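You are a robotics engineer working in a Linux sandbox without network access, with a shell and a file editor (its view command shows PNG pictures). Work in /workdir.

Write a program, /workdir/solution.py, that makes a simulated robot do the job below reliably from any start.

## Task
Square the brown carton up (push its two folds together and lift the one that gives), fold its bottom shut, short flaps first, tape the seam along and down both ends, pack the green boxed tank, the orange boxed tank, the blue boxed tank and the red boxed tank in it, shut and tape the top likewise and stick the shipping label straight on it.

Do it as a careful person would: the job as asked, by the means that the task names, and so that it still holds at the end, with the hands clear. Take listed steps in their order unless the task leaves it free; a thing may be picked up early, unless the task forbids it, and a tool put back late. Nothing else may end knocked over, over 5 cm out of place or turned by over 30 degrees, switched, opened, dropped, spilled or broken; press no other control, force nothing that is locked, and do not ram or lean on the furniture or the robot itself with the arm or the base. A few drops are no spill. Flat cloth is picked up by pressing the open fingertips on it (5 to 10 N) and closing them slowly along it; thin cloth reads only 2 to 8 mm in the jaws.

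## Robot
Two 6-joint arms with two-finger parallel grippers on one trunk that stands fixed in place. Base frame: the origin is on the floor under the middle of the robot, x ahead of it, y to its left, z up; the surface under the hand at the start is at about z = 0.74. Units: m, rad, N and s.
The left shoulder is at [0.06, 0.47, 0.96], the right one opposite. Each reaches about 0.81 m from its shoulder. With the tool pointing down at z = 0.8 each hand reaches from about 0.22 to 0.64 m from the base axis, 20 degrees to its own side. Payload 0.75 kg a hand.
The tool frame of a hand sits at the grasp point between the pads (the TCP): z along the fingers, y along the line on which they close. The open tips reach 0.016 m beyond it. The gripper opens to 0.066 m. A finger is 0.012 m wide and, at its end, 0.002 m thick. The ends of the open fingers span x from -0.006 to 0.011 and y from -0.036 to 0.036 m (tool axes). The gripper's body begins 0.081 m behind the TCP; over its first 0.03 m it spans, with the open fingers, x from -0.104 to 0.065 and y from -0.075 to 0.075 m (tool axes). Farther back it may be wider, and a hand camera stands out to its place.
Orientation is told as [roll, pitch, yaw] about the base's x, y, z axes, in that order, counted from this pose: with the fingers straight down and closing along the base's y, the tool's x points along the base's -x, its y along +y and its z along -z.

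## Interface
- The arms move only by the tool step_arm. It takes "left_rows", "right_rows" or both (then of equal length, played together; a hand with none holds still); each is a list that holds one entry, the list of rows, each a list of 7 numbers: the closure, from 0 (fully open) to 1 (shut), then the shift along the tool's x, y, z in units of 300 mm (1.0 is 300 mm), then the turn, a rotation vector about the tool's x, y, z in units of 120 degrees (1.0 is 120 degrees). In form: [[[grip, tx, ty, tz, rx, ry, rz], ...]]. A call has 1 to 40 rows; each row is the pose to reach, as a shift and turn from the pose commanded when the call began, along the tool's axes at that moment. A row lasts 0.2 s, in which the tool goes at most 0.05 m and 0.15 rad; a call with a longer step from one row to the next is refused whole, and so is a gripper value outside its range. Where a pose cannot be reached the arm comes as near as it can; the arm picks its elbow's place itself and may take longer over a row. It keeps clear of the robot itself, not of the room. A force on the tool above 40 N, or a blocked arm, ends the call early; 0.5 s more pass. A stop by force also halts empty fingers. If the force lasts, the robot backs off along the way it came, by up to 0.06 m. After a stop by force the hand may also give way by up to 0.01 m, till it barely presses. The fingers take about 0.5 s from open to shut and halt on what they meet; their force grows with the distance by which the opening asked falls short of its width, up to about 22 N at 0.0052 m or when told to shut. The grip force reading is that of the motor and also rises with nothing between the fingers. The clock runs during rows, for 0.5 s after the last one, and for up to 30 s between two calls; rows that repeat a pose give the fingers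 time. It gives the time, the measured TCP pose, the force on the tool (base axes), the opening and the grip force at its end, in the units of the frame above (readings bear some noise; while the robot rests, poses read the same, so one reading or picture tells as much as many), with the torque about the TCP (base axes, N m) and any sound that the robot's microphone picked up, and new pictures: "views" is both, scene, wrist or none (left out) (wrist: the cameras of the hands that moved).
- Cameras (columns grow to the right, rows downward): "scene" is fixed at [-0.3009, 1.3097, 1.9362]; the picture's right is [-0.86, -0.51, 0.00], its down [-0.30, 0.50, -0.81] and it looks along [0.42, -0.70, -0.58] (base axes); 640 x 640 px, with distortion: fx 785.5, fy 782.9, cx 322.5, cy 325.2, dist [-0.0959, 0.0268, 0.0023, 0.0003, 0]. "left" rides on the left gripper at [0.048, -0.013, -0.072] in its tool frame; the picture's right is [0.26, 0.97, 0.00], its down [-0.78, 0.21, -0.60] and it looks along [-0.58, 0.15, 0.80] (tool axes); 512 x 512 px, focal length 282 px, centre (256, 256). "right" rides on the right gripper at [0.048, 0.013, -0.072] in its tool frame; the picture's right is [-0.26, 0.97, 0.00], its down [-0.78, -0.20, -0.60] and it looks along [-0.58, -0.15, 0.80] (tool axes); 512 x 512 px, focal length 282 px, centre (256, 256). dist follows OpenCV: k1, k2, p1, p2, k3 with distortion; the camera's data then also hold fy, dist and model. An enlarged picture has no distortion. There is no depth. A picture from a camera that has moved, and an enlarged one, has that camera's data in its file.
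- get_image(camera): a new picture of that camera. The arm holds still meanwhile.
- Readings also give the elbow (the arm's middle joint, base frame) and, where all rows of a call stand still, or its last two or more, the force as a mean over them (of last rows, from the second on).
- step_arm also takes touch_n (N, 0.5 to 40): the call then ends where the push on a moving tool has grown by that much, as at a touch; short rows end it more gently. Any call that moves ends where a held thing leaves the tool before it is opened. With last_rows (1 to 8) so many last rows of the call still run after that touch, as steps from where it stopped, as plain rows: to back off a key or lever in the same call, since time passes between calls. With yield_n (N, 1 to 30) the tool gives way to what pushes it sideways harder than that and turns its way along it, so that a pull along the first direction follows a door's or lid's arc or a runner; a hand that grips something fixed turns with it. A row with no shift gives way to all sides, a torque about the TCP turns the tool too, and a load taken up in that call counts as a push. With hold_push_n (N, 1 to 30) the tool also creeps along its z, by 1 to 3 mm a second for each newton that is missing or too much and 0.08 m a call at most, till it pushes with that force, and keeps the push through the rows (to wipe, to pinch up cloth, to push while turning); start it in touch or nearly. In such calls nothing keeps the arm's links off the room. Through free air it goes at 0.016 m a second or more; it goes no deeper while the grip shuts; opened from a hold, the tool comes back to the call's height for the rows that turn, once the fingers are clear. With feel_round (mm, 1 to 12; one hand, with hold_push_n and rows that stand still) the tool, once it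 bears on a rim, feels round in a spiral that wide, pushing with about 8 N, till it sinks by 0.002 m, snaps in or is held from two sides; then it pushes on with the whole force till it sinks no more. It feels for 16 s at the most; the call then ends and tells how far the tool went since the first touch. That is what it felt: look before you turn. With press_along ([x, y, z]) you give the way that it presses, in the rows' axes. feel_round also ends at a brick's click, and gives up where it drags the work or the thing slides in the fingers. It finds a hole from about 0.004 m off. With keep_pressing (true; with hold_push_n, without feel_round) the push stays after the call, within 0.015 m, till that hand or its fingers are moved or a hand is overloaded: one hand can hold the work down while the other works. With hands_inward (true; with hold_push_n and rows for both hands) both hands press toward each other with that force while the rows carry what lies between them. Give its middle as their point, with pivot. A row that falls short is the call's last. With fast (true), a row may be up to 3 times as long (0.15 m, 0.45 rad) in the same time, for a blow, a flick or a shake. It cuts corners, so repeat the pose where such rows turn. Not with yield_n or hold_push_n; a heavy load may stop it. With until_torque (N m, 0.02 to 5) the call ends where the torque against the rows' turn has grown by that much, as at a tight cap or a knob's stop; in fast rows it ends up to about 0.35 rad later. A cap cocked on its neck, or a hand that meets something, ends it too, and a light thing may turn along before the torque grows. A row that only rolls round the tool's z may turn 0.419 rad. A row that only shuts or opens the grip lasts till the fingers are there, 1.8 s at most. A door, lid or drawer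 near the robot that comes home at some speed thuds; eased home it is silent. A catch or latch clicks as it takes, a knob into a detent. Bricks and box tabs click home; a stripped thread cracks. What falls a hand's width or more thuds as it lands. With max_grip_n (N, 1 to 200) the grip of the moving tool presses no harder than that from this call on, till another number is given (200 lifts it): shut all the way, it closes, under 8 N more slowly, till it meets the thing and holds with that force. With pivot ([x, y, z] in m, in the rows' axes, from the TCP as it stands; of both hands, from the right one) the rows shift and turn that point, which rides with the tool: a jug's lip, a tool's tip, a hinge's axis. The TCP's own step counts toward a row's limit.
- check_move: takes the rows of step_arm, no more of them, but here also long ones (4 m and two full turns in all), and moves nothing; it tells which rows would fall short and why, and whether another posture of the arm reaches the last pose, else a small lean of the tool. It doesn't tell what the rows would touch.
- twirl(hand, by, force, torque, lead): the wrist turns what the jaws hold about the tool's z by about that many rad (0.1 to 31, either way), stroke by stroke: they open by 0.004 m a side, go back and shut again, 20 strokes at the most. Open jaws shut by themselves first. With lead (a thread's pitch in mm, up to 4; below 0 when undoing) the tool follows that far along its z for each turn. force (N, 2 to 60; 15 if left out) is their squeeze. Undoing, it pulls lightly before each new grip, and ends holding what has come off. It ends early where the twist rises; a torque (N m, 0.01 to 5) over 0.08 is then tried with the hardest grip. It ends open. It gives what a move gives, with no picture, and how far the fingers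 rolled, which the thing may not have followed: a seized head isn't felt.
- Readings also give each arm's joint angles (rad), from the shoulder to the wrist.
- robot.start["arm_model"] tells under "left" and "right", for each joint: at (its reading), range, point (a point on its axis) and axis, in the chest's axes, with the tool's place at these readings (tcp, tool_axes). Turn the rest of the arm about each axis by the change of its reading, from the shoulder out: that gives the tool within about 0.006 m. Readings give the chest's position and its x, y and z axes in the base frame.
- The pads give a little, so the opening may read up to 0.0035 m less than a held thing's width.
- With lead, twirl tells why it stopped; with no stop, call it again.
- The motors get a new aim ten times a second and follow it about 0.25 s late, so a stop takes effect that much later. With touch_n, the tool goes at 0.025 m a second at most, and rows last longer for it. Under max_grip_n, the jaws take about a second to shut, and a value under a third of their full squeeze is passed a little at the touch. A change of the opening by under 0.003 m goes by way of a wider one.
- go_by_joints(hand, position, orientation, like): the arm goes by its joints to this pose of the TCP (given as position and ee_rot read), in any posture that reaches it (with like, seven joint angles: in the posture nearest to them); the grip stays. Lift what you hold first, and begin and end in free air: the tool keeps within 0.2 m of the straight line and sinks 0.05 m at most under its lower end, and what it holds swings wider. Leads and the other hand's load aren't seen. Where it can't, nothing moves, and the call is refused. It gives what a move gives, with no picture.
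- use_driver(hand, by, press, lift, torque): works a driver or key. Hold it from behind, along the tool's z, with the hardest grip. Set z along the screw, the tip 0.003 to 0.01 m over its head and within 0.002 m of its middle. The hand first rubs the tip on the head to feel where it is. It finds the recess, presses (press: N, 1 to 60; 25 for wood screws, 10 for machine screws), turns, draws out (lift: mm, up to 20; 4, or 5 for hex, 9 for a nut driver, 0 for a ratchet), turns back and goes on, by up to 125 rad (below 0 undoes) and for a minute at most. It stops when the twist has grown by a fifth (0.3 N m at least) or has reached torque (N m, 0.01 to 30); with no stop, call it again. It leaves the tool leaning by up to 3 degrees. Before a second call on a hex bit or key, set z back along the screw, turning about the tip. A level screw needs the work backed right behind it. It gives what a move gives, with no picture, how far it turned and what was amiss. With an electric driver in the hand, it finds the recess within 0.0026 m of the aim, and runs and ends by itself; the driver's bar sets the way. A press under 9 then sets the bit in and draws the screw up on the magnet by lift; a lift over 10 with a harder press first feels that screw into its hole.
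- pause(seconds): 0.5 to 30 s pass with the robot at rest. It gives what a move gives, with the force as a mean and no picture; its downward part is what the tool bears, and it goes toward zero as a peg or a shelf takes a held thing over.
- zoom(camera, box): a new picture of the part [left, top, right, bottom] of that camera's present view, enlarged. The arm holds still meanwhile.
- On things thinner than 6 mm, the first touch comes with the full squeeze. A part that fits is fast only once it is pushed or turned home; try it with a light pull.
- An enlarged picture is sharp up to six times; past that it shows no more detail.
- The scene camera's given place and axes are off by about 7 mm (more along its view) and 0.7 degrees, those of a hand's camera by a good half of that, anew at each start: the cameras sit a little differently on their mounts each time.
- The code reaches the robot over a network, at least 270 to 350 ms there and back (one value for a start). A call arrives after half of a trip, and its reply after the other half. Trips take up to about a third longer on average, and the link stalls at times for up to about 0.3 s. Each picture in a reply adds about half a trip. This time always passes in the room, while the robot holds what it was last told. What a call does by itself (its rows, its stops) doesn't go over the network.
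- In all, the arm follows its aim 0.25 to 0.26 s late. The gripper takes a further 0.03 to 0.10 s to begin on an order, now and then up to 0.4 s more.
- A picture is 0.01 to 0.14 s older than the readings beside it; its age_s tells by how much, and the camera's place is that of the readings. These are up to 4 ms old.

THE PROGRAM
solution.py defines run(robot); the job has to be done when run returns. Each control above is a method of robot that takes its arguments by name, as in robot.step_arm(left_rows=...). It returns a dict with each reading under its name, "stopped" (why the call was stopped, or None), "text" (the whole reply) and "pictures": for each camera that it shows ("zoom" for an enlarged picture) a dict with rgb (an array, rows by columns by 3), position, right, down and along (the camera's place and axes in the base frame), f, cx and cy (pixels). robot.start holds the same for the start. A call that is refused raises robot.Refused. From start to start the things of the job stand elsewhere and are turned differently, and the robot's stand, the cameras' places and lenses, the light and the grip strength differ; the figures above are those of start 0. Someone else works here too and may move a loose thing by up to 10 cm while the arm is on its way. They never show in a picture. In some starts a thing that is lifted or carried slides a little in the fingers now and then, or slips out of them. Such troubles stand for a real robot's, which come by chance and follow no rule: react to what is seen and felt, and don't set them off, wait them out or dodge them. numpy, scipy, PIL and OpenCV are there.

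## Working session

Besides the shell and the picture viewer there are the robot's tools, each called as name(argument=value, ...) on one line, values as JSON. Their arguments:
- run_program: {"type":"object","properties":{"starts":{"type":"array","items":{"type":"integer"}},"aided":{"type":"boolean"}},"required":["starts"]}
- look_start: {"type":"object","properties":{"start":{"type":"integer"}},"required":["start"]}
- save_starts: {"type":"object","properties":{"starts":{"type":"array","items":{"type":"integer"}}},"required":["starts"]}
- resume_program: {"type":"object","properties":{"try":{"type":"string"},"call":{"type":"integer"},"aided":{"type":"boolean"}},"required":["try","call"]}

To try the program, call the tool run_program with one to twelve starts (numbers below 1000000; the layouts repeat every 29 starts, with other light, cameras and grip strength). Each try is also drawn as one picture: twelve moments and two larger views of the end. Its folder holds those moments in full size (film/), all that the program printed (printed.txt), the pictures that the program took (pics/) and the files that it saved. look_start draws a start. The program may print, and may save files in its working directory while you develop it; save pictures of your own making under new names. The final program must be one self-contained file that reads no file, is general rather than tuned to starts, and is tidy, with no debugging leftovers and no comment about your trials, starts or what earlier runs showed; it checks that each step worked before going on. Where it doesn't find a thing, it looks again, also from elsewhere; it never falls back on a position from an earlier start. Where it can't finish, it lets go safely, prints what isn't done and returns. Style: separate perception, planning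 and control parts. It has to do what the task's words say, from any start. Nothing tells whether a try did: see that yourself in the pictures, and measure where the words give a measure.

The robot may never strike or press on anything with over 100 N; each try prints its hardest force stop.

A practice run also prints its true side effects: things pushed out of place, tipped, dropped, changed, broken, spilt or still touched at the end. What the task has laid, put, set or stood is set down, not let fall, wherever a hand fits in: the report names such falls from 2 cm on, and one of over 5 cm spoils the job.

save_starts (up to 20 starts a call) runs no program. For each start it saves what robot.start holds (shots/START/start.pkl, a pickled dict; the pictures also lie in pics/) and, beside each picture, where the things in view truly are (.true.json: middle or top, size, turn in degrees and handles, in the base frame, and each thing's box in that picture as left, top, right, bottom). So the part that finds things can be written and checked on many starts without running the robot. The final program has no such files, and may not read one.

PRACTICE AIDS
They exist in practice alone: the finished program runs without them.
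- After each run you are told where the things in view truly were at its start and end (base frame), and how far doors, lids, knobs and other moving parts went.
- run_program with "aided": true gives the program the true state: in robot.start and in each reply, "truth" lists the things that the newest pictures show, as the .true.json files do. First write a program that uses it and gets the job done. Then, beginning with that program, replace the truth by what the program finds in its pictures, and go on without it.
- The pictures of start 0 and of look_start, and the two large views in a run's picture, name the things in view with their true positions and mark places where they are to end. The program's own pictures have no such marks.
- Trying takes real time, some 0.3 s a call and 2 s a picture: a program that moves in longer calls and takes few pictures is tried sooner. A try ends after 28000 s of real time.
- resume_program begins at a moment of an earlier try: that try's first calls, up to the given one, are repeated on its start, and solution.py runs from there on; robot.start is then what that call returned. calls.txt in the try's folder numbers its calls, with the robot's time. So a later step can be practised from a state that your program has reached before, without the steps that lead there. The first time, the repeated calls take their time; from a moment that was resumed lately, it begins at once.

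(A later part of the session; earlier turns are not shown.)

run_program(starts=[0,3,4,12,13,14,16,17,18], aided=true)

```text
start 0: the program ran to its end; ended at 1211 s after 569 calls; force stops 0; side effects: none; picture: runs/060_start0/film.png
truly, at the start (base frame, m): brown carton middle [0.44, 0.07, 0.742], turned -90.0 degrees; boxed tank middle [0.35, 0.275, 0.761], turned 3.0 degrees; brown carton inside top [0.395, 0.07, 0.823], turned -90.0 degrees; boxed tank middle [0.32, 0.394, 0.761], turned 75.0 degrees; boxed tank middle [0.482, 0.33, 0.761], turned 173.0 degrees; boxed tank middle [0.459, 0.461, 0.761], turned 29.0 degrees; shipping label middle [0.555, -0.45, 0.815], turned -90.0 degrees; brown carton back bottom flap middle [0.349, -0.09, 0.751], turned to 0.0 degrees (shut 90.0, open 0.0); brown carton front bottom flap middle [0.349, 0.07, 0.742], turned to 0.0 degrees (shut 90.0, open 0.0); brown carton left bottom flap middle [0.353, 0.115, 0.748], turned to 0.0 degrees (shut 90.0, open 0.0); brown carton back wall middle [0.44, -0.09, 0.751], turned to 178.0 degrees (shut 90.0, open 0.0); brown carton left wall middle [0.44, 0.115, 0.748], turned to 2.0 degrees (shut 90.0, open 0.0); brown carton back top flap middle [0.531, -0.09, 0.751], turned to 0.0 degrees (shut 90.0, open 0.0); brown carton front top flap middle [0.531, 0.07, 0.742], turned to 0.0 degrees (shut 90.0, open 0.0); brown carton left top flap middle [0.527, 0.115, 0.748], turned to 0.0 degrees (shut 90.0, open 0.0); spray mask middle [0.375, 0.62, 0.754], turned -89.0 degrees
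truly, at the end (base frame, m): brown carton middle [0.366, -0.124, 0.792], turned 133.0 degrees; shipping label middle [0.408, -0.103, 0.845], turned 43.0 degrees; brown carton right top flap middle [0.366, -0.002, 0.839], turned to 89.9 degrees (shut 90.0, open 0.0); brown carton front top flap middle [0.396, -0.096, 0.843], turned to 90.2 degrees (shut 90.0, open 0.0); brown carton back top flap middle [0.452, -0.036, 0.843], turned to 90.1 degrees (shut 90.0, open 0.0); brown carton left top flap middle [0.481, -0.13, 0.839], turned to 89.9 degrees (shut 90.0, open 0.0); brown carton right wall middle [0.338, 0.027, 0.792], turned to 87.6 degrees (shut 90.0, open 0.0); brown carton back wall middle [0.482, -0.008, 0.792], turned to 92.4 degrees (shut 90.0, open 0.0); brown carton left wall middle [0.51, -0.159, 0.792], turned to 87.6 degrees (shut 90.0, open 0.0); red tape gun middle [0.46, -0.325, 0.769], turned 1.0 degrees
truly, parts that move: brown carton back bottom flap turns from 90 (shut) to 0 (open) degrees: 0 at the start, 0 to 90.3 on the way, 90 at the end; brown carton front bottom flap turns from 90 (shut) to 0 (open) degrees: 0 at the start, -1.3 to 90.3 on the way, 90 at the end; brown carton left bottom flap turns from 90 (shut) to 0 (open) degrees: 0 at the start, 0 to 126.4 on the way, 89.7 at the end; brown carton back wall turns from 90 (shut) to 0 (open) degrees: 178 at the start, 45 to 178 on the way, 92.4 at the end; brown carton left wall turns from 90 (shut) to 0 (open) degrees: 2 at the start, 2 to 135 on the way, 87.6 at the end; brown carton back top flap turns from 90 (shut) to 0 (open) degrees: 0 at the start, -33.6 to 90.3 on the way, 90.1 at the end; brown carton front top flap turns from 90 (shut) to 0 (open) degrees: 0 at the start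, -33.6 to 90.3 on the way, 90.2 at the end; brown carton left top flap turns from 90 (shut) to 0 (open) degrees: 0 at the start, 0 to 125.4 on the way, 89.9 at the end

start 3: the program ran to its end; ended at 1431 s after 668 calls; force stops 3, the hardest at 41 N; side effects: none; picture: runs/060_start3/film.png
truly, at the start (base frame, m): brown carton middle [0.441, 0.073, 0.742], turned -78.0 degrees; boxed tank middle [0.407, 0.259, 0.761], turned 3.0 degrees; boxed tank middle [0.392, 0.397, 0.761], turned -83.0 degrees; boxed tank middle [0.561, 0.28, 0.761], turned 2.0 degrees; boxed tank middle [0.502, 0.407, 0.761], turned -58.0 degrees; shipping label middle [0.721, -0.443, 0.815], turned -100.0 degrees; brown carton front bottom flap middle [0.352, 0.054, 0.742], turned to 0.0 degrees (shut 90.0, open 0.0); brown carton back bottom flap middle [0.385, -0.102, 0.751], turned to 0.0 degrees (shut 90.0, open 0.0); brown carton left bottom flap middle [0.346, 0.099, 0.748], turned to 0.0 degrees (shut 90.0, open 0.0); brown carton back wall middle [0.474, -0.083, 0.751], turned to 178.0 degrees (shut 90.0, open 0.0); brown carton left wall middle [0.432, 0.117, 0.748], turned to 2.0 degrees (shut 90.0, open 0.0); brown carton front top flap middle [0.531, 0.092, 0.742], turned to 0.0 degrees (shut 90.0, open 0.0); brown carton back top flap middle [0.564, -0.064, 0.751], turned to 0.0 degrees (shut 90.0, open 0.0); brown carton left top flap middle [0.517, 0.136, 0.748], turned to 0.0 degrees (shut 90.0, open 0.0); spray mask middle [0.425, 0.62, 0.754], turned -89.0 degrees; spray mask middle [0.495, 0.62, 0.754], turned -88.0 degrees
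truly, at the end (base frame, m): brown carton middle [0.351, -0.095, 0.792], turned 133.0 degrees; boxed tank middle [0.418, -0.069, 0.767], turned -137.0 degrees; shipping label middle [0.721, -0.443, 0.815], turned -100.0 degrees; red tape gun middle [0.519, -0.276, 0.769], turned -3.0 degrees; brown carton left wall middle [0.496, -0.129, 0.792], turned to 87.6 degrees (shut 90.0, open 0.0); brown carton left top flap middle [0.467, -0.1, 0.839], turned to 90.0 degrees (shut 90.0, open 0.0); brown carton front top flap middle [0.381, -0.067, 0.843], turned to 90.3 degrees (shut 90.0, open 0.0); brown carton back top flap middle [0.436, -0.006, 0.843], turned to 90.3 degrees (shut 90.0, open 0.0); brown carton back wall middle [0.466, 0.022, 0.792], turned to 92.4 degrees (shut 90.0, open 0.0); label feeder middle [0.747, -0.447, 0.777], turned -100.0 degrees; brown carton right top flap middle [0.35, 0.027, 0.839], turned to 90.0 degrees (shut 90.0, open 0.0); spray mask middle [0.425, 0.62, 0.754], turned -89.0 degrees; spray mask middle [0.495, 0.62, 0.754], turned -88.0 degrees; spray mask middle [0.565, 0.62, 0.754], turned -92.0 degrees
truly, parts that move: brown carton front bottom flap turns from 90 (shut) to 0 (open) degrees: 0 at the start, -1.5 to 90.3 on the way, 90 at the end; brown carton back bottom flap turns from 90 (shut) to 0 (open) degrees: 0 at the start, 0 to 90.3 on the way, 90 at the end; brown carton left bottom flap turns from 90 (shut) to 0 (open) degrees: 0 at the start, 0 to 127.1 on the way, 89.7 at the end; brown carton back wall turns from 90 (shut) to 0 (open) degrees: 178 at the start, 45 to 178 on the way, 92.4 at the end; brown carton left wall turns from 90 (shut) to 0 (open) degrees: 2 at the start, 2 to 135 on the way, 87.6 at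 the end; brown carton front top flap turns from 90 (shut) to 0 (open) degrees: 0 at the start, -33.3 to 90.3 on the way, 90.3 at the end; brown carton back top flap turns from 90 (shut) to 0 (open) degrees: 0 at the start, -32.4 to 90.3 on the way, 90.3 at the end; brown carton left top flap turns from 90 (shut) to 0 (open) degrees: 0 at the start, 0 to 125 on the way, 90 at the end
Setback: stopped in row 10 (left hand): the force on the tool passed its limit at 41 N (the readings are from after the stop); the commanded pose is now the measured one.
Setback: stopped in row 9 (left hand): the force on the tool passed its limit at 41 N (the readings are from after the stop); the commanded pose is now the measured one.
Setback: stopped in row 10 (left hand): the force on the tool passed its limit at 41 N (the readings are from after the stop); the commanded pose is now the measured one.

start 4: the program ran to its end; ended at 1124 s after 517 calls; force stops 0; side effects: none; picture: runs/060_start4/film.png
truly, at the start (base frame, m): brown carton middle [0.49, -0.03, 0.742], turned -90.0 degrees; boxed tank middle [0.482, 0.366, 0.761], turned 4.0 degrees; brown carton inside top [0.445, -0.03, 0.823], turned -90.0 degrees; boxed tank middle [0.368, 0.331, 0.761], turned 84.0 degrees; boxed tank middle [0.437, 0.182, 0.761], turned -2.0 degrees; boxed tank middle [0.547, 0.27, 0.761], turned 2.0 degrees; shipping label middle [0.605, -0.55, 0.815], turned -90.0 degrees; brown carton front bottom flap middle [0.399, -0.03, 0.742], turned to 0.0 degrees (shut 90.0, open 0.0); brown carton left bottom flap middle [0.403, 0.015, 0.748], turned to 0.0 degrees (shut 90.0, open 0.0); brown carton back bottom flap middle [0.399, -0.19, 0.751], turned to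 0.0 degrees (shut 90.0, open 0.0); brown carton left wall middle [0.49, 0.015, 0.748], turned to 2.0 degrees (shut 90.0, open 0.0); brown carton right bottom flap middle [0.403, -0.235, 0.745], turned to -0.0 degrees (shut 90.0, open 0.0); brown carton back wall middle [0.49, -0.19, 0.751], turned to 178.0 degrees (shut 90.0, open 0.0); brown carton right wall middle [0.49, -0.235, 0.745], turned to 2.0 degrees (shut 90.0, open 0.0); brown carton left top flap middle [0.577, 0.015, 0.748], turned to 0.0 degrees (shut 90.0, open 0.0); brown carton front top flap middle [0.581, -0.03, 0.742], turned to 0.0 degrees (shut 90.0, open 0.0)
truly, at the end (base frame, m): brown carton middle [0.352, -0.13, 0.792], turned 137.0 degrees; shipping label middle [0.395, -0.108, 0.845], turned 47.0 degrees; brown carton right top flap middle [0.344, -0.008, 0.839], turned to 89.8 degrees (shut 90.0, open 0.0); brown carton front top flap middle [0.38, -0.101, 0.843], turned to 90.1 degrees (shut 90.0, open 0.0); brown carton back top flap middle [0.431, -0.036, 0.843], turned to 90.1 degrees (shut 90.0, open 0.0); brown carton left top flap middle [0.467, -0.129, 0.839], turned to 89.8 degrees (shut 90.0, open 0.0); brown carton right wall middle [0.313, 0.018, 0.792], turned to 87.6 degrees (shut 90.0, open 0.0); brown carton back wall middle [0.459, -0.007, 0.792], turned to 92.4 degrees (shut 90.0, open 0.0); brown carton left wall middle [0.498, -0.155, 0.792], turned to 87.6 degrees (shut 90.0, open 0.0); red tape gun middle [0.509, -0.419, 0.769], turned -3.0 degrees
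truly, parts that move: brown carton front bottom flap turns from 90 (shut) to 0 (open) degrees: 0 at the start, -1.6 to 90.3 on the way, 90 at the end; brown carton left bottom flap turns from 90 (shut) to 0 (open) degrees: 0 at the start, -0.5 to 124.2 on the way, 89.7 at the end; brown carton back bottom flap turns from 90 (shut) to 0 (open) degrees: 0 at the start, -0.8 to 90.3 on the way, 90 at the end; brown carton left wall turns from 90 (shut) to 0 (open) degrees: 2 at the start, 2 to 135 on the way, 87.6 at the end; brown carton right bottom flap turns from 90 (shut) to 0 (open) degrees: -0 at the start, -0 to 127.4 on the way, 89.7 at the end; brown carton back wall turns from 90 (shut) to 0 (open) degrees: 178 at the start, 45 to 178 on the way, 92.4 at the end; brown carton right wall turns from 90 (shut) to 0 (open) degrees: 2 at the start, 2 to 135 on the way, 87.6 at the end; brown carton left top flap turns from 90 (shut) to 0 (open) degrees: 0 at the start, 0 to 125.4 on the way, 89.8 at the end

start 12: the program ran to its end; ended at 1129 s after 525 calls; force stops 0; side effects: none; picture: runs/060_start12/film.png
truly, at the start (base frame, m): brown carton middle [0.504, 0.06, 0.742], turned -94.0 degrees; boxed tank middle [0.418, 0.271, 0.761], turned 143.0 degrees; brown carton inside top [0.459, 0.063, 0.823], turned -94.0 degrees; boxed tank middle [0.49, 0.406, 0.761], turned 14.0 degrees; boxed tank middle [0.569, 0.293, 0.761], turned -171.0 degrees; boxed tank middle [0.632, 0.414, 0.761], turned 84.0 degrees; shipping label middle [0.655, -0.45, 0.815], turned -90.0 degrees; brown carton back bottom flap middle [0.402, -0.093, 0.751], turned to 0.0 degrees (shut 90.0, open 0.0); brown carton front bottom flap middle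 [0.413, 0.066, 0.742], turned to 0.0 degrees (shut 90.0, open 0.0); brown carton left bottom flap middle [0.419, 0.111, 0.748], turned to 0.0 degrees (shut 90.0, open 0.0); brown carton back wall middle [0.494, -0.099, 0.751], turned to 178.0 degrees (shut 90.0, open 0.0); brown carton left wall middle [0.507, 0.105, 0.748], turned to 2.0 degrees (shut 90.0, open 0.0); brown carton back top flap middle [0.585, -0.105, 0.751], turned to 0.0 degrees (shut 90.0, open 0.0); spray mask middle [0.475, 0.62, 0.754], turned -89.0 degrees; brown carton front top flap middle [0.595, 0.054, 0.742], turned to 0.0 degrees (shut 90.0, open 0.0); brown carton left top flap middle [0.594, 0.1, 0.748], turned to 0.0 degrees (shut 90.0, open 0.0)
truly, at the end (base frame, m): brown carton middle [0.364, -0.131, 0.792], turned 138.0 degrees; shipping label middle [0.409, -0.11, 0.845], turned 47.0 degrees; brown carton right top flap middle [0.354, -0.009, 0.839], turned to 89.9 degrees (shut 90.0, open 0.0); brown carton back top flap middle [0.442, -0.036, 0.843], turned to 90.1 degrees (shut 90.0, open 0.0); brown carton front top flap middle [0.392, -0.101, 0.843], turned to 90.1 degrees (shut 90.0, open 0.0); brown carton left top flap middle [0.48, -0.127, 0.839], turned to 89.9 degrees (shut 90.0, open 0.0); brown carton right wall middle [0.323, 0.018, 0.792], turned to 87.6 degrees (shut 90.0, open 0.0); brown carton back wall middle [0.47, -0.005, 0.792], turned to 92.4 degrees (shut 90.0, open 0.0); brown carton left wall middle [0.511, -0.153, 0.792], turned to 87.6 degrees (shut 90.0, open 0.0); red tape gun middle [0.562, -0.313, 0.769], turned 2.0 degrees
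truly, parts that move: brown carton back bottom flap turns from 90 (shut) to 0 (open) degrees: 0 at the start, 0 to 90.3 on the way, 90 at the end; brown carton front bottom flap turns from 90 (shut) to 0 (open) degrees: 0 at the start, -1.5 to 90.3 on the way, 90 at the end; brown carton left bottom flap turns from 90 (shut) to 0 (open) degrees: 0 at the start, -0.2 to 126.7 on the way, 89.7 at the end; brown carton back wall turns from 90 (shut) to 0 (open) degrees: 178 at the start, 45 to 178 on the way, 92.4 at the end; brown carton left wall turns from 90 (shut) to 0 (open) degrees: 2 at the start, 2 to 135 on the way, 87.6 at the end; brown carton back top flap turns from 90 (shut) to 0 (open) degrees: 0 at the start, -35.1 to 90.3 on the way, 90.1 at the end; brown carton front top flap turns from 90 (shut) to 0 (open) degrees: 0 at the start, -33.9 to 90.3 on the way, 90.1 at the end; brown carton left top flap turns from 90 (shut) to 0 (open) degrees: 0 at the start, 0 to 125.9 on the way, 89.9 at the end

start 13: the program ran to its end; ended at 1151 s after 538 calls; force stops 0; side effects: none; picture: runs/060_start13/film.png
truly, at the start (base frame, m): brown carton middle [0.423, -0.003, 0.742], turned -87.0 degrees; boxed tank middle [0.368, 0.202, 0.761], turned 86.0 degrees; brown carton inside top [0.379, -0.005, 0.823], turned -87.0 degrees; boxed tank middle [0.347, 0.344, 0.761], turned 31.0 degrees; boxed tank middle [0.499, 0.198, 0.761], turned 163.0 degrees; boxed tank middle [0.463, 0.34, 0.761], turned -90.0 degrees; shipping label middle [0.466, -0.521, 0.815], turned -85.0 degrees; brown carton front bottom flap middle [0.332, -0.007, 0.742], turned to 0.0 degrees (shut 90.0, open 0.0); brown carton left bottom flap middle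 [0.334, 0.038, 0.748], turned to 0.0 degrees (shut 90.0, open 0.0); brown carton back bottom flap middle [0.34, -0.167, 0.751], turned to 0.0 degrees (shut 90.0, open 0.0); brown carton left wall middle [0.421, 0.042, 0.748], turned to 2.0 degrees (shut 90.0, open 0.0); brown carton back wall middle [0.432, -0.162, 0.751], turned to 178.0 degrees (shut 90.0, open 0.0); brown carton left top flap middle [0.509, 0.047, 0.748], turned to 0.0 degrees (shut 90.0, open 0.0); brown carton front top flap middle [0.515, 0.002, 0.742], turned to 0.0 degrees (shut 90.0, open 0.0); leaflet middle [0.686, 0.22, 0.873], turned -90.0 degrees; brown carton back top flap middle [0.523, -0.158, 0.751], turned to 0.0 degrees (shut 90.0, open 0.0)
truly, at the end (base frame, m): brown carton middle [0.35, -0.129, 0.792], turned 137.0 degrees; shipping label middle [0.39, -0.109, 0.845], turned 46.0 degrees; brown carton right top flap middle [0.341, -0.007, 0.839], turned to 89.9 degrees (shut 90.0, open 0.0); brown carton front top flap middle [0.378, -0.1, 0.843], turned to 90.2 degrees (shut 90.0, open 0.0); brown carton back top flap middle [0.429, -0.035, 0.843], turned to 90.1 degrees (shut 90.0, open 0.0); brown carton right wall middle [0.311, 0.019, 0.792], turned to 87.6 degrees (shut 90.0, open 0.0); brown carton left top flap middle [0.466, -0.127, 0.839], turned to 89.9 degrees (shut 90.0, open 0.0); brown carton back wall middle [0.457, -0.005, 0.792], turned to 92.4 degrees (shut 90.0, open 0.0); brown carton left wall middle [0.497, -0.153, 0.792], turned to 87.6 degrees (shut 90.0, open 0.0); red tape gun middle [0.487, -0.348, 0.769], turned -4.0 degrees
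truly, parts that move: brown carton front bottom flap turns from 90 (shut) to 0 (open) degrees: 0 at the start, -1.3 to 90.3 on the way, 90 at the end; brown carton left bottom flap turns from 90 (shut) to 0 (open) degrees: 0 at the start, -0.2 to 126.9 on the way, 89.7 at the end; brown carton back bottom flap turns from 90 (shut) to 0 (open) degrees: 0 at the start, 0 to 90.3 on the way, 90 at the end; brown carton left wall turns from 90 (shut) to 0 (open) degrees: 2 at the start, 2 to 135 on the way, 87.6 at the end; brown carton back wall turns from 90 (shut) to 0 (open) degrees: 178 at the start, 45 to 178 on the way, 92.4 at the end; brown carton left top flap turns from 90 (shut) to 0 (open) degrees: 0 at the start, 0 to 124.5 on the way, 89.9 at the end; brown carton front top flap turns from 90 (shut) to 0 (open) degrees: 0 at the start, -33.4 to 90.3 on the way, 90.2 at the end; brown carton back top flap turns from 90 (shut) to 0 (open) degrees: 0 at the start, -32.5 to 90.3 on the way, 90.1 at the end

start 14: the program ran to its end; ended at 1068 s after 489 calls; force stops 0; side effects: none; picture: runs/060_start14/film.png
truly, at the start (base frame, m): brown carton middle [0.359, 0.076, 0.742], turned -89.0 degrees; boxed tank middle [0.346, 0.295, 0.761], turned 71.0 degrees; brown carton inside top [0.314, 0.075, 0.823], turned -89.0 degrees; boxed tank middle [0.351, 0.457, 0.761], turned 101.0 degrees; boxed tank middle [0.47, 0.277, 0.761], turned 11.0 degrees; boxed tank middle [0.517, 0.433, 0.761], turned -92.0 degrees; shipping label middle [0.613, -0.47, 0.815], turned -94.0 degrees; brown carton back wall middle [0.361, -0.084, 0.751], turned to 178.0 degrees (shut 90.0, open 0.0); brown carton back bottom flap middle [0.27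, -0.085, 0.751], turned to 0.0 degrees (shut 90.0, open 0.0); brown carton back top flap middle [0.452, -0.083, 0.751], turned to 0.0 degrees (shut 90.0, open 0.0); brown carton left wall middle [0.359, 0.121, 0.748], turned to 2.0 degrees (shut 90.0, open 0.0); brown carton front bottom flap middle [0.268, 0.075, 0.742], turned to 0.0 degrees (shut 90.0, open 0.0); brown carton front top flap middle [0.45, 0.077, 0.742], turned to 0.0 degrees (shut 90.0, open 0.0); brown carton left bottom flap middle [0.271, 0.12, 0.748], turned to 0.0 degrees (shut 90.0, open 0.0); brown carton left top flap middle [0.446, 0.122, 0.748], turned to 0.0 degrees (shut 90.0, open 0.0); red tape gun middle [0.467, -0.315, 0.769], turned 1.0 degrees
truly, at the end (base frame, m): brown carton middle [0.35, -0.125, 0.792], turned 138.0 degrees; shipping label middle [0.394, -0.107, 0.845], turned 48.0 degrees; brown carton right top flap middle [0.34, -0.004, 0.839], turned to 89.9 degrees (shut 90.0, open 0.0); brown carton back top flap middle [0.428, -0.03, 0.843], turned to 90.1 degrees (shut 90.0, open 0.0); brown carton front top flap middle [0.378, -0.095, 0.843], turned to 90.2 degrees (shut 90.0, open 0.0); brown carton left top flap middle [0.466, -0.122, 0.839], turned to 89.9 degrees (shut 90.0, open 0.0); brown carton right wall middle [0.309, 0.022, 0.792], turned to 87.6 degrees (shut 90.0, open 0.0); brown carton back wall middle [0.455, 0.0, 0.792], turned to 92.4 degrees (shut 90.0, open 0.0); brown carton left wall middle [0.497, -0.148, 0.792], turned to 87.6 degrees (shut 90.0, open 0.0); red tape gun middle [0.472, -0.326, 0.769], turned -1.0 degrees
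truly, parts that move: brown carton back wall turns from 90 (shut) to 0 (open) degrees: 178 at the start, 45 to 178 on the way, 92.4 at the end; brown carton back bottom flap turns from 90 (shut) to 0 (open) degrees: 0 at the start, -0.5 to 90.3 on the way, 90 at the end; brown carton back top flap turns from 90 (shut) to 0 (open) degrees: 0 at the start, -34.8 to 90.3 on the way, 90.1 at the end; brown carton left wall turns from 90 (shut) to 0 (open) degrees: 2 at the start, 2 to 135 on the way, 87.6 at the end; brown carton front bottom flap turns from 90 (shut) to 0 (open) degrees: 0 at the start, -1.5 to 90.3 on the way, 90 at the end; brown carton front top flap turns from 90 (shut) to 0 (open) degrees: 0 at the start, -32.3 to 90.3 on the way, 90.2 at the end; brown carton left bottom flap turns from 90 (shut) to 0 (open) degrees: 0 at the start, 0 to 125.8 on the way, 89.7 at the end; brown carton left top flap turns from 90 (shut) to 0 (open) degrees: 0 at the start, 0 to 125.9 on the way, 89.9 at the end

start 16: the program ran to its end; ended at 1002 s after 451 calls; force stops 2, the hardest at 43 N; side effects: none; picture: runs/060_start16/film.png
truly, at the start (base frame, m): brown carton middle [0.358, 0.056, 0.742], turned -76.0 degrees; boxed tank middle [0.357, 0.273, 0.761], turned -12.0 degrees; brown carton inside top [0.314, 0.045, 0.823], turned -76.0 degrees; boxed tank middle [0.366, 0.408, 0.761], turned 89.0 degrees; boxed tank middle [0.498, 0.264, 0.761], turned 5.0 degrees; boxed tank middle [0.497, 0.388, 0.761], turned -107.0 degrees; shipping label middle [0.592, -0.463, 0.815], turned -100.0 degrees; brown carton back bottom flap middle [0.307, -0.121, 0.751], turned to 0.0 degrees (shut 90.0, open 0.0); brown carton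 front bottom flap middle [0.269, 0.034, 0.742], turned to 0.0 degrees (shut 90.0, open 0.0); brown carton back wall middle [0.396, -0.099, 0.751], turned to 178.0 degrees (shut 90.0, open 0.0); brown carton left bottom flap middle [0.262, 0.079, 0.748], turned to 0.0 degrees (shut 90.0, open 0.0); brown carton left wall middle [0.347, 0.1, 0.748], turned to 2.0 degrees (shut 90.0, open 0.0); brown carton back top flap middle [0.484, -0.078, 0.751], turned to 0.0 degrees (shut 90.0, open 0.0); brown carton front top flap middle [0.446, 0.078, 0.742], turned to 0.0 degrees (shut 90.0, open 0.0); brown carton left top flap middle [0.432, 0.12, 0.748], turned to 0.0 degrees (shut 90.0, open 0.0); leaflet middle [0.684, 0.26, 0.873], turned -90.0 degrees
truly, at the end (base frame, m): boxed tank middle [0.358, 0.295, 0.761], turned 171.0 degrees; boxed tank middle [0.366, 0.408, 0.761], turned 89.0 degrees; boxed tank middle [0.504, 0.277, 0.761], turned -3.0 degrees; boxed tank middle [0.497, 0.388, 0.761], turned -107.0 degrees; shipping label middle [0.592, -0.463, 0.815], turned -100.0 degrees; red tape gun middle [0.496, -0.289, 0.769], turned 0.0 degrees; brown carton right top flap middle [0.528, -0.114, 0.784], turned to -0.0 degrees (shut 90.0, open 0.0); brown carton right wall middle [0.528, -0.114, 0.871], turned to 87.6 degrees (shut 90.0, open 0.0); brown carton front top flap middle [0.374, -0.102, 0.78], turned to -1.1 degrees (shut 90.0, open 0.0); brown carton right bottom flap middle [0.496, -0.088, 0.918], turned to 89.9 degrees (shut 90.0, open 0.0); label feeder middle [0.618, -0.468, 0.777], turned -100.0 degrees; brown carton front bottom flap middle [0.399, -0.069, 0.922], turned to 90.2 degrees (shut 90.0, open 0.0); brown carton back bottom flap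 middle [0.453, -0.007, 0.922], turned to 90.2 degrees (shut 90.0, open 0.0); brown carton back top flap middle [0.478, 0.026, 0.78], turned to 0.0 degrees (shut 90.0, open 0.0); brown carton back wall middle [0.478, 0.026, 0.871], turned to 92.4 degrees (shut 90.0, open 0.0); brown carton left bottom flap middle [0.356, 0.013, 0.918], turned to 89.9 degrees (shut 90.0, open 0.0)
truly, parts that move: brown carton back bottom flap turns from 90 (shut) to 0 (open) degrees: 0 at the start, 0 to 90.3 on the way, 90.2 at the end; brown carton front bottom flap turns from 90 (shut) to 0 (open) degrees: 0 at the start, -1.3 to 90.3 on the way, 90.2 at the end; brown carton back wall turns from 90 (shut) to 0 (open) degrees: 178 at the start, 45 to 178 on the way, 92.4 at the end; brown carton left bottom flap turns from 90 (shut) to 0 (open) degrees: 0 at the start, 0 to 126.5 on the way, 89.9 at the end; brown carton left wall turns from 90 (shut) to 0 (open) degrees: 2 at the start, 2 to 135 on the way, 87.6 at the end; brown carton back top flap turns from 90 (shut) to 0 (open) degrees: 0 at the start, -4.1 to 4.8 on the way, 0 at the end; brown carton front top flap turns from 90 (shut) to 0 (open) degrees: 0 at the start, -9 to 6 on the way, -1.1 at the end; brown carton left top flap turns from 90 (shut) to 0 (open) degrees: 0 at the start, 0 to 0 on the way, 0 at the end
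Setback: stopped in row 22 (right hand): the force on the tool passed its limit at 43 N (the readings are from after the stop); the commanded pose is now the measured one.
Setback: stopped in row 21 (right hand): the force on the tool passed its limit at 42 N (the readings are from after the stop); the commanded pose is now the measured one.

start 17: the program ran to its end; ended at 1122 s after 510 calls; force stops 0; side effects: none; picture: runs/060_start17/film.png
truly, at the start (base frame, m): brown carton middle [0.388, 0.067, 0.742], turned -97.0 degrees; boxed tank middle [0.338, 0.277, 0.761], turned -7.0 degrees; brown carton inside top [0.344, 0.073, 0.823], turned -97.0 degrees; boxed tank middle [0.332, 0.389, 0.761], turned 172.0 degrees; boxed tank middle [0.479, 0.264, 0.761], turned -25.0 degrees; boxed tank middle [0.476, 0.402, 0.761], turned 106.0 degrees; shipping label middle [0.599, -0.458, 0.815], turned -85.0 degrees; brown carton back bottom flap middle [0.278, -0.08, 0.751], turned to 0.0 degrees (shut 90.0, open 0.0); brown carton front bottom flap middle [0.298, 0.079, 0.742], turned to 0.0 degrees (shut 90.0, open 0.0); brown carton back wall middle [0.369, -0.092, 0.751], turned to 178.0 degrees (shut 90.0, open 0.0); brown carton left bottom flap middle [0.307, 0.123, 0.748], turned to 0.0 degrees (shut 90.0, open 0.0); brown carton right bottom flap middle [0.276, -0.125, 0.745], turned to -0.0 degrees (shut 90.0, open 0.0); brown carton left wall middle [0.394, 0.112, 0.748], turned to 2.0 degrees (shut 90.0, open 0.0); brown carton back top flap middle [0.459, -0.103, 0.751], turned to 0.0 degrees (shut 90.0, open 0.0); brown carton front top flap middle [0.479, 0.056, 0.742], turned to 0.0 degrees (shut 90.0, open 0.0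); brown carton left top flap middle [0.481, 0.101, 0.748], turned to 0.0 degrees (shut 90.0, open 0.0)
truly, at the end (base frame, m): brown carton middle [0.351, -0.128, 0.792], turned 138.0 degrees; shipping label middle [0.391, -0.103, 0.845], turned 48.0 degrees; brown carton right top flap middle [0.34, -0.007, 0.839], turned to 89.8 degrees (shut 90.0, open 0.0); brown carton back top flap middle [0.429, -0.033, 0.843], turned to 90.0 degrees (shut 90.0, open 0.0); brown carton front top flap middle [0.378, -0.098, 0.843], turned to 90.1 degrees (shut 90.0, open 0.0); brown carton left top flap middle [0.467, -0.124, 0.839], turned to 89.8 degrees (shut 90.0, open 0.0); brown carton right wall middle [0.309, 0.019, 0.792], turned to 87.9 degrees (shut 90.0, open 0.0); brown carton back wall middle [0.456, -0.003, 0.792], turned to 92.1 degrees (shut 90.0, open 0.0); brown carton left wall middle [0.498, -0.15, 0.792], turned to 87.9 degrees (shut 90.0, open 0.0); red tape gun middle [0.553, -0.297, 0.769], turned 1.0 degrees
truly, parts that move: brown carton back bottom flap turns from 90 (shut) to 0 (open) degrees: 0 at the start, 0 to 90.3 on the way, 90 at the end; brown carton front bottom flap turns from 90 (shut) to 0 (open) degrees: 0 at the start, -1.4 to 90.3 on the way, 90 at the end; brown carton back wall turns from 90 (shut) to 0 (open) degrees: 178 at the start, 45 to 178 on the way, 92.1 at the end; brown carton left bottom flap turns from 90 (shut) to 0 (open) degrees: 0 at the start, 0 to 126.3 on the way, 89.7 at the end; brown carton right bottom flap turns from 90 (shut) to 0 (open) degrees: -0 at the start, -0 to 127.5 on the way, 89.7 at the end; brown carton left wall turns from 90 (shut) to 0 (open) degrees: 2 at the start, 2 to 135 on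 the way, 87.9 at the end; brown carton back top flap turns from 90 (shut) to 0 (open) degrees: 0 at the start, -34.1 to 90.3 on the way, 90 at the end; brown carton front top flap turns from 90 (shut) to 0 (open) degrees: 0 at the start, -32.8 to 90.3 on the way, 90.1 at the end

start 18: the program ran to its end; ended at 510 s after 245 calls; force stops 0; side effects: none; picture: runs/060_start18/film.png
truly, at the start (base frame, m): brown carton middle [0.413, -0.104, 0.742], turned -71.0 degrees; boxed tank middle [0.314, 0.117, 0.761], turned 139.0 degrees; brown carton inside top [0.371, -0.118, 0.823], turned -71.0 degrees; boxed tank middle [0.35, 0.261, 0.761], turned -52.0 degrees; boxed tank middle [0.487, 0.116, 0.761], turned 8.0 degrees; boxed tank middle [0.5, 0.227, 0.761], turned -97.0 degrees; shipping label middle [0.54, -0.617, 0.815], turned -83.0 degrees; brown carton back bottom flap middle [0.38, -0.285, 0.751], turned to 0.0 degrees (shut 90.0, open 0.0); brown carton back wall middle [0.466, -0.254, 0.751], turned to 178.0 degrees (shut 90.0, open 0.0); brown carton front bottom flap middle [0.327, -0.134, 0.742], turned to 0.0 degrees (shut 90.0, open 0.0); brown carton back top flap middle [0.552, -0.224, 0.751], turned to 0.0 degrees (shut 90.0, open 0.0); brown carton left bottom flap middle [0.315, -0.09, 0.748], turned to 0.0 degrees (shut 90.0, open 0.0); brown carton left wall middle [0.398, -0.061, 0.748], turned to 2.0 degrees (shut 90.0, open 0.0); red tape gun middle [0.453, -0.442, 0.769], turned -5.0 degrees; brown carton front top flap middle [0.499, -0.073, 0.742], turned to 0.0 degrees (shut 90.0, open 0.0); brown carton left top flap middle [0.48, -0.032, 0.748], turned to 0.0 degrees (shut 90.0, open 0.0)
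truly, at the end (base frame, m): brown carton middle [0.469, -0.028, 0.742], turned -91.0 degrees; boxed tank middle [0.331, 0.155, 0.761], turned -168.0 degrees; brown carton inside top [0.424, -0.027, 0.823], turned -91.0 degrees; boxed tank middle [0.334, 0.301, 0.761], turned 1.0 degrees; boxed tank middle [0.382, 0.218, 0.761], turned -1.0 degrees; boxed tank middle [0.501, 0.236, 0.761], turned -98.0 degrees; shipping label middle [0.54, -0.617, 0.815], turned -83.0 degrees; brown carton left bottom flap middle [0.382, 0.019, 0.749], turned to -0.7 degrees (shut 90.0, open 0.0); brown carton front bottom flap middle [0.377, -0.026, 0.742], turned to 1.0 degrees (shut 90.0, open 0.0); brown carton right bottom flap middle [0.377, -0.231, 0.745], turned to 0.6 degrees (shut 90.0, open 0.0); brown carton back bottom flap middle [0.374, -0.186, 0.751], turned to -0.3 degrees (shut 90.0, open 0.0); brown carton left wall middle [0.469, 0.017, 0.748], turned to 2.0 degrees (shut 90.0, open 0.0); brown carton back wall middle [0.465, -0.188, 0.751], turned to 178.0 degrees (shut 90.0, open 0.0); brown carton left top flap middle [0.557, 0.015, 0.749], turned to -0.9 degrees (shut 90.0, open 0.0); brown carton front top flap middle [0.56, -0.03, 0.742], turned to 0.3 degrees (shut 90.0, open 0.0); red tape gun middle [0.453, -0.442, 0.769], turned -5.0 degrees
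truly, parts that move: brown carton back bottom flap turns from 90 (shut) to 0 (open) degrees: 0 at the start, -0.5 to 0 on the way, -0.3 at the end; brown carton back wall turns from 90 (shut) to 0 (open) degrees: 178 at the start, 169.6 to 178 on the way, 178 at the end; brown carton front bottom flap turns from 90 (shut) to 0 (open) degrees: 0 at the start, 0 to 1.3 on the way, 1 at the end; brown carton back top flap turns from 90 (shut) to 0 (open) degrees: 0 at the start, 0 to 0.1 on the way, 0.1 at the end; brown carton left bottom flap turns from 90 (shut) to 0 (open) degrees: 0 at the start, -0.8 to 0 on the way, -0.7 at the end; brown carton left wall turns from 90 (shut) to 0 (open) degrees: 2 at the start, 2 to 10.4 on the way, 2 at the end; brown carton front top flap turns from 90 (shut) to 0 (open) degrees: 0 at the start, 0 to 2.2 on the way, 0.3 at the end; brown carton left top flap turns from 90 (shut) to 0 (open) degrees: 0 at the start, -1.7 to 0 on the way, -0.9 at the end
Setback: a hand has lost what it held.
```

```bash
cd /workdir; cp -r src old/src_060; ./v.py log 060 | cut -c1-260; cat v.py | head -80
```

```text
0 | S0@0 | S1@37 edge 245 | S2@92 | S3@145 | S4@207 | S5@237 | S6@344 | S7@393 | S8@518 | S9@569
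12 | S0@0 | S1@37 edge 350 | S2@102 | S3@155 | S4@216 | S5@246 | S6@360 | S7@409 | S8@474 | S9@525
13 | S0@0 | S1@39 edge 250 | S2@116 | S3@169 | S4@229 | S5@259 | S6@364 | S7@413 | S8@476 | S9@538
14 | S0@0 | S1@37 edge 250 | S2@89 | S3@142 | S4@203 | S5@233 | S6@324 | S7@373 | S8@437 | S9@489
16 | S0@0 | S1@37 edge 245 | S2@121 | S3@174 | SETBACK 299 stopped in row 22 (right hand): the force on the tool passed its limit tape_seam:429 put_gun_back:363 | SETBACK 441 stopped in row 21 (right hand): the force on the tool passed its limit tape_seam:429 
17 | S0@0 | S1@37 edge 250 | S2@92 | S3@145 | S4@205 | S5@235 | S6@345 | S7@394 | S8@458 | S9@510
18 | S0@0 | S1@37 edge 255 | SETBACK 59 a hand has lost what it held clear_work_area:532 take_tank:502 | FAIL 245 Trouble("the carton can't be squared up") square_up:284
3 | S0@0 | S1@37 edge 300 | S2@135 | S3@188 | S4@249 | S5@279 | S6@390 | S7@439 | SETBACK 474 stopped in row 10 (left hand): the force on the tool passed its limit tape_seam:426 run_tape:408 travel:47 | SETBACK 519 stopped in row 9 (left hand): the force on th
4 | S0@0 | S1@37 edge 295 | S2@103 | S3@156 | S4@218 | S5@248 | S6@353 | S7@402 | S8@468 | S9@517
#!/usr/bin/env python3
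"""v.py log RUN | calls RUN [regex] [cols] | seen RUN [regex] | fits RUN regex [size] | pics RUN regex [size] | shots RUN [regex] [size]; regex also 'a-b' for call numbers"""
import sys,os; sys.path.insert(0,'/workdir/exp')
from recs import *
os.chdir('/workdir')
def load(d,name):
    out=[]
    if os.path.exists(f'{d}/{name}.pkl'):
        f=open(f'{d}/{name}.pkl','rb')
        while f.peek(1): out.append(pickle.load(f))
    return out
def mm(v): return ','.join(str(int(round(x*1000))) for x in np.ravel(v))
def dg(v): return ','.join(str(int(round(x/DEG))) for x in np.ravel(v))
def pic(m):
    a=FakeArm(m['h']); a.reading,a.width=m['reading'],m['width']; vars(a).update(m['cal']); p=Picture(dict(m,rgb=cv2.imdecode(m['png'],1)),a,m['beside']); p.meta=m; return p
def named(T,n): return next((t for t in T or [] if t['name']==n),None)
def carton(T):
    c=named(T,'brown carton'); W=[t for t in T or [] if t['name'].endswith('wall')]
    if not c or not W: return None
    th=180-W[0]['now'] if 'back' in W[0]['name'] else W[0]['now']; ax=np.array(W[0].get('axis',EZ),float); L,R,B=[named(T,f'brown carton {w} wall') for w in('left','right','back')]
    mid=(np.array(L['centre'])+R['centre'])/2 if L and R else (np.array(B['centre'])+c['centre'])/2 if B else np.array(c['centre'])
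    az=np.arctan2(*np.subtract(L['centre'],R['centre'])[1::-1])/DEG if L and R else c['yaw']
    return mid,170+wrap(az-170,180),th,np.arccos(min(1,abs(unit(ax)[2])))/DEG
def flaps(T,e): return ','.join(f"{t['now']:.0f}" if (t:=named(T,f'brown carton {w} {e} flap')) else '_' for w in('left','right','front','back'))
def tool(r,h): return forward(h,joints_from_reading(h,r[h+'_joint angles'])+r['zero'][h])
def true_roller(r):
    T=r['truth']; t=named(T,'red tape gun'); c=carton(T); G=tool(r,'right')@inverse(r['grip']); W=[named(T,'brown carton'+w) for w in('',' back wall')]
    if not(t and c and all(W)): return None
    mid=(np.array(W[0]['centre'])+W[1]['centre'])/2; az=yaw_of(r['carton'])/DEG+90; az+=wrap(W[0]['yaw']-az,180); N=spot((*mid[:2],az),mid[2]+OUTSIDE[2])
    a,b=G[:3,:3]@unit([.0935,.018,0]),unit(np.subtract(t['centre'],t['handles'][0])); w=np.cross(a,b)
    return apply(inverse(N),t['centre']+turn(w)@G[:3,:3]@ROLLER),w@G[:3,:3]/DEG
def pick(rx,x):
    if re.fullmatch(r'[\d,-]+',rx): return any(int(p.split('-')[0])<=x['n']<=int(p.split('-')[-1]) for p in rx.split(','))
    return re.match(rx,x['who'])
if __name__=='__main__':
  cmd,run,*A=sys.argv[1:]; rx=A[0] if A else ''; ims=[]
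  for d in sorted(glob.glob(f"runs/{run.replace(':','_start')}"+'*'*(':' not in run))):
    tag=d.split('start')[-1]; label=lambda im,t:cv2.putText(np.ascontiguousarray(im),f'{tag}:{t}',(4,im.shape[0]//18),0,im.shape[0]/520,(255,255,0),2)
    if cmd=='log': print(tag,*[l.strip().replace('STEP ','S').replace(' call ','@') for l in open(d+'/log.txt')],sep=' | ')
    if cmd=='calls':
        cols=A[1] if len(A)>1 else 'ct'; R=load(d,'rec')
        for r,nx in zip(R,R[1:]): r['truth']=nx.get('truth') if nx['call']=='zoom' else r.get('truth')
        R=[r for r in R if 'left_width' in r and pick(rx,r)]; print('#',tag)
        for r,nx in zip(R,R[1:]+[{}]):
            if nx.get('who')==r['who'] and 'a' not in cols and not r['stopped'] and not r.get('heard'): continue
            T=r.get('truth'); c=carton(T); o=[r['n'],r['who'].split(':')[-1]]; C=r['carton'] if r['carton'] is not None else np.eye(4)
            if 'c' in cols and c: o+=[f'C{mm(c[0])} az{c[1]:.0f} th{c[2]:.1f} t{c[3]:.0f}']
            if 'k' in cols and c: N=inverse(spot((*c[0][:2],c[1]),c[0][2])); o+=[f"K{mm(p)}/{wrap(t['yaw']-c[1]-90,180):.0f}" for t in T if t['name']=='boxed tank' and np.linalg.norm((p:=apply(N,t['centre']))[:2])<.15]
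            if 'b' in cols: o+=[flaps(T,'bottom')]
            if 'u' in cols: o+=[flaps(T,'top')]
            for h in HANDS:
                if 't' in cols or h[0] in cols: o+=[h[0].upper()+mm(apply(inverse(C)@tool(r,h),TIP))]+[f"w{r[h+'_width']*1000:.1f}"]*('w' in cols)+['F'+mm(np.array(r[h+'_ft_force'])@C[:3,:3]/1000)]*('f' in cols)
            if 'g' in cols and r.get('grip') is not None: o+=['G'+mm(apply(inverse(C)@tool(r,'right')@inverse(r['grip']),ROLLER)-OUTSIDE*EZ),f"w{r['right_width']*1000:.1f}"]+(['T'+mm(t[0]),f'd{t[1][2]:.0f}'] if (t:=true_roller(r)) else [])
            print(*o,(r['stopped'] or '')[:50],r.get('heard') or '')
    if cmd in('seen','fits'):
        M={m['n']:m for m in load(d,'meta')}
        for s in load(d,'seen'):
            s['n']=s['ns'][-1] if s['ns'] else 0
            if not(pick(rx,s) or re.match(rx,s['name'])) or not s['ns']: continue
            T=[t for n in s['ns'] for t in M[n]['truth'] or []]; F=s['frame']; c=carton(T); t=None
            if s['name']=='carton_parts': tr=c and f'{mm(c[0])} az{c[1]:.0f} th{c[2]:.0f} b{flaps(T,"bottom")} u{flaps(T,"top")}'
            else:
                t=min([t for t in T if t['name']==dict(lyi='brown carton',tan='boxed tank',gun='red tape gun',lab='shipping label').get(s['name'][:3])],key=lambda t:np.linalg.norm(t['centre']-F[:3,3]),default=None); tr=t and f"d{mm(F[:3,3]-t['centre'])} {wrap(yaw_of(F)/DEG-t['yaw'],90):.0f}"
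            print(tag,s['n'],s['name'][:5],f"{s['support']:.2f}/{s['count']}",mm(F[:3,3]),dg(yaw_of(F)+np.pi/2*(t is None)),dg(s['form']),'| true',tr)
            if cmd=='fits': ims+=[label(draw(pic(M[n]),s['parts'],F),n) for n in s['ns']]
    if cmd=='pics': ims+=[label(cv2.imdecode(m['png'],1),m['n']) for m in load(d,'meta') if pick(rx,m)]
    if cmd=='shots': ims+=[label(m['rgb'],m['n']) for m in load(d,'cams') if pick(rx,m)]
  if ims: size=int(A[1]) if len(A)>1 else 300; sheet(ims,int(A[2]) if len(A)>2 else min(len(ims),1300//size),size); print(len(ims),'pictures')
```

```bash
cd /workdir && cat runs/060_start3/log.txt runs/060_start16/log.txt | grep -v STEP | cut -c1-250; ./v.py calls 060:3 '466-480' tfa; cat src/4_travel.py; cat /tmp/h.py
```

```text
SETBACK 474 stopped in row 10 (left hand): the force on the tool passed its limit tape_seam:426 run_tape:408 travel:47
SETBACK 519 stopped in row 9 (left hand): the force on the tool passed its limit a tape_seam:426 run_tape:408 travel:47
SETBACK 658 stopped in row 10 (left hand): the force on the tool passed its limit tape_seam:426 run_tape:408 travel:47
FAIL 668 Trouble("the tape doesn't cover the seam") tape_seam:432
SETBACK 299 stopped in row 22 (right hand): the force on the tool passed its limit tape_seam:429 put_gun_back:363
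SETBACK 441 stopped in row 21 (right hand): the force on the tool passed its limit tape_seam:429 put_gun_back:363
FAIL 451 Trouble("the tape doesn't cover the seam") tape_seam:432
# 3
466 404 L-1,79,53 F0,7,24 R16,-292,131 F2,-7,-9  
467 405 L-1,79,53 F1,6,22 R14,-126,244 F8,-2,-5  
468 406 L-1,78,53 F1,5,20 R10,-109,241 F5,-2,4  rip
469 406 L-1,78,53 F1,5,21 R14,-109,240 F-2,-2,10  
470 406 L-1,78,53 F1,7,21 R14,-86,239 F5,-1,5  rip
471 406 L-1,78,53 F2,6,22 R13,-52,240 F3,-3,7  rip
472 406 L-1,78,53 F2,6,21 R13,-21,240 F-3,-2,6  rip
473 407 L0,69,95 F0,-1,-2 R13,-20,240 F-3,-1,4  rip
474 408 L46,79,54 F-1,-7,2 R13,-16,240 F1,-1,1 stopped in row 10 (left hand): the force on the to rip
475 135 L49,81,134 F0,-1,-3 R13,-16,240 F1,0,1  
476 135 L49,81,134 F0,-1,-2 R-4,-14,304 F1,1,-7  
477 361 L49,79,135 F0,-3,2 R-5,-14,306 F1,0,-7  
478 361 L364,429,310 F2,-2,2 R-4,-13,307 F2,0,-6  
479 362 L364,430,309 F1,-4,1 R-70,-232,221 F-4,4,-4  snap
480 363 L363,430,309 F3,-1,2 R-116,-229,-27 F2,-1,-2  


# ======================================================================
# Planning: free travel
# ======================================================================

TRAVEL_MARGIN = 0.025
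NO_SPHERES = np.full((1, 3), 9.0), 0
TRAVEL_WEIGHT = np.array([0.5, 0.5, 0.4, 0.15, 0.2, 0.1])   # m that the hand's parts go for each rad


def block(low, high, frame=np.eye(4)):
    """An obstacle: the box between two corners given in a frame."""
    return inverse(frame @ pose(np.add(low, high) / 2)), np.abs(np.subtract(high, low)) / 2


def block_of(corners):
    """The obstacle that a placed box is."""
    sides = corners[[4, 2, 1]] - corners[0]
    lengths = np.linalg.norm(sides, axis=1)
    return inverse(pose(corners.mean(axis=0), sides.T / lengths)), lengths / 2


def hand_spheres(hand, opening):
    """Spheres (x, y, z, radius in the tool frame) that cover a hand."""
    fingers = [(0.002, side * (opening / 2 + out), z, radius) for side in (-1, 1)
               for out, z, radius in ((0.002, 0.008, 0.01), (0.007, -0.015, 0.016), (0.012, -0.048, 0.028))]
    rail = [(0, y, -0.084, 0.026) for y in (-0.055, -0.02, 0.02, 0.055)]
    camera = (0.053, 0.015 if hand == "right" else -0.015, -0.08, 0.02)
    return np.array(fingers + rail + [camera, (0, 0, -0.135, 0.044), (-0.08, 0, -0.115, 0.038), (0, 0, -0.195, 0.046)])


def arm_spheres(hand, qs, on_tool):
    """Centres of the spheres that cover an arm, for each row of joint angles, and their radii."""
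    position, rotation, joints = np.tile(SHOULDER[hand], (len(qs), 1)), np.eye(3), []
    for angles, axis, link in zip(np.transpose(qs), JOINT_AXIS, LINK):
        rotation = rotation @ Rotation.from_rotvec(np.outer(angles, axis)).as_matrix()
        position = position + rotation @ link
        joints.append(position)
    forearm = np.linspace(joints[1], joints[2], 6, endpoint=False, axis=1)
    tool = position[:, None] + on_tool[:, :3] @ rotation.transpose(0, 2, 1)
    return np.concatenate([forearm, tool], axis=1), np.r_[np.full(6, 0.04), on_tool[:, 3]]


def gaps_to(centres, radii, blocks, spheres=NO_SPHERES):
    """For each placing of an arm, its distance from each block and from a cluster of spheres."""
    gaps = [np.linalg.norm(np.maximum(np.abs(apply(back, centres)) - half, 0), axis=2) for back, half in blocks]
    gaps.append((cdist(centres.reshape(-1, 3), spheres[0]) - spheres[1]).min(axis=1).reshape(centres.shape[:2]))
    return (np.array(gaps) - radii).min(axis=2).T


def joint_line(a, b, step):
    return np.linspace(a, b, int(np.linalg.norm((b - a) * TRAVEL_WEIGHT) / step) + 2)


def joint_path(hand, corners):
    return [forward(hand, q) for a, b in zip(corners, corners[1:]) for q in joint_line(a, b, 0.015)[1:]]


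def plan_travel(start, end, gaps):
    """Corners of a short path in joint space along which `gaps` stay wide, or None."""
    ends = np.array([start, end])
    at_ends = gaps(ends)

    def free(qs):
        away = cdist(qs * TRAVEL_WEIGHT, ends * TRAVEL_WEIGHT)
        needed = np.minimum((at_ends - 0.004 + 0.15 * away[:, :, None]).min(axis=1), TRAVEL_MARGIN)
        return (gaps(qs) >= needed).all(axis=1)

    def joined(a, b):
        return free(joint_line(a, b, 0.015)).all()

    if joined(start, end):
        return ends
    random = np.random.default_rng(0)
    for spread in (0.1, 0.15, 0.25):
        nodes = start + random.choice([0, 0.25, 0.5, 0.75, 1], (250, 1)) * (end - start)
        nodes += random.normal(size=nodes.shape) * random.uniform(0, spread, (250, 1)) / np.maximum(TRAVEL_WEIGHT, 0.25)
        nodes = np.clip(nodes, JOINT_LOW + 0.1, JOINT_HIGH - 0.1)
        nodes = nodes[free(nodes) & (nodes[:, 4] >= min(0.3, *ends[:, 4]))]
        firsts = np.array([start] + [node for node in nodes if joined(start, node)])
        seconds = np.array([end] + [node for node in nodes if joined(node, end)])
        a, b = firsts * TRAVEL_WEIGHT, seconds * TRAVEL_WEIGHT
        lengths = cdist(a, a[:1]) + cdist(a, b) + cdist(b[:1], b)
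        order = np.argsort(lengths, axis=None)
        for pair in order[np.unique(np.geomspace(1, len(order), 600).astype(int)) - 1]:
            first, second = firsts[pair // len(b)], seconds[pair % len(b)]
            if joined(first, second):
                return tighten([start, first, second, end], joined)
    return None


def tighten(corners, joined):
    """Pull a path taut, as far as its corners stay joined."""
    for _ in range(2):
        corners = corners[:1] + [q for a, b in zip(corners, corners[1:]) for q in ((a + b) / 2, b)]
        for share in (1, 0.5, 1, 0.5, 0.25, 0.5):
            for k in range(1, len(corners) - 1):
                moved = corners[k] + share * ((corners[k - 1] + corners[k + 1]) / 2 - corners[k])
                if joined(corners[k - 1], moved) and joined(moved, corners[k + 1]):
                    corners[k] = moved
    return corners


def furniture(edge):
    """What the arms keep out of: the table that begins at `edge`, the robot's stand, the wall and the leaning leaflet."""
    return [block((0.1, -1, 0.6), (1, 1, TABLE)), block((-0.2, -0.38, 0.6), (0.19, 0.38, 0.83)),
            block((edge + 0.555, -1, 0.6), (1, 1, 1.6)), block((edge + 0.345, -0.14, TABLE), (1, 0.6, 0.8)),
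            block((edge + 0.38, -0.14, TABLE), (1, 0.6, 0.9)), block((edge + 0.43, -0.14, TABLE), (1, 0.6, 1.005))]


def comfort(hand, tools):
    """How far (rad) a path stays from the joints' ends, from full stretch and from a straight wrist."""
    trail, room = follow(hand, postures(hand, tools[0])[0][0], list(tools))
    return min(room, min(q[4] for q in trail) - 0.1)


def clearance(hand, tools, opening, blocks, beside=NO_SPHERES):
    qs = [postures(hand, tool)[0][0] for tool in tools]
    return gaps_to(*arm_spheres(hand, qs, hand_spheres(hand, opening)), blocks, beside).min()


def vantage(hand, target, view, blocks, beside):
    """A tool pose from which the hand's camera sees a target, about as wished: azimuth, dip, distance and spin."""
    mount, random = CAMERA_MOUNT[hand], np.random.default_rng(0)
    for k in range(400):
        azimuth, dip, distance, spin = view + random.normal(size=4) * (20, 8, 0.04, 25) * k / 100
        rotation = pointing(azimuth, dip, spin) @ axes(mount[:3, :3] @ (0, -0.35, 1), x=EX).T
        tool = pose(target - distance * heading(azimuth * DEG, dip * DEG) - rotation @ mount[:3, 3], rotation)
        if comfort(hand, [tool]) > 0.15 and clearance(hand, [tool], FULL_OPENING, blocks, beside) > 0.025:
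            return tool
    return None
import sys; sys.argv=['v']; exec(open('/workdir/v.py').read().split("if __name__")[0])
```

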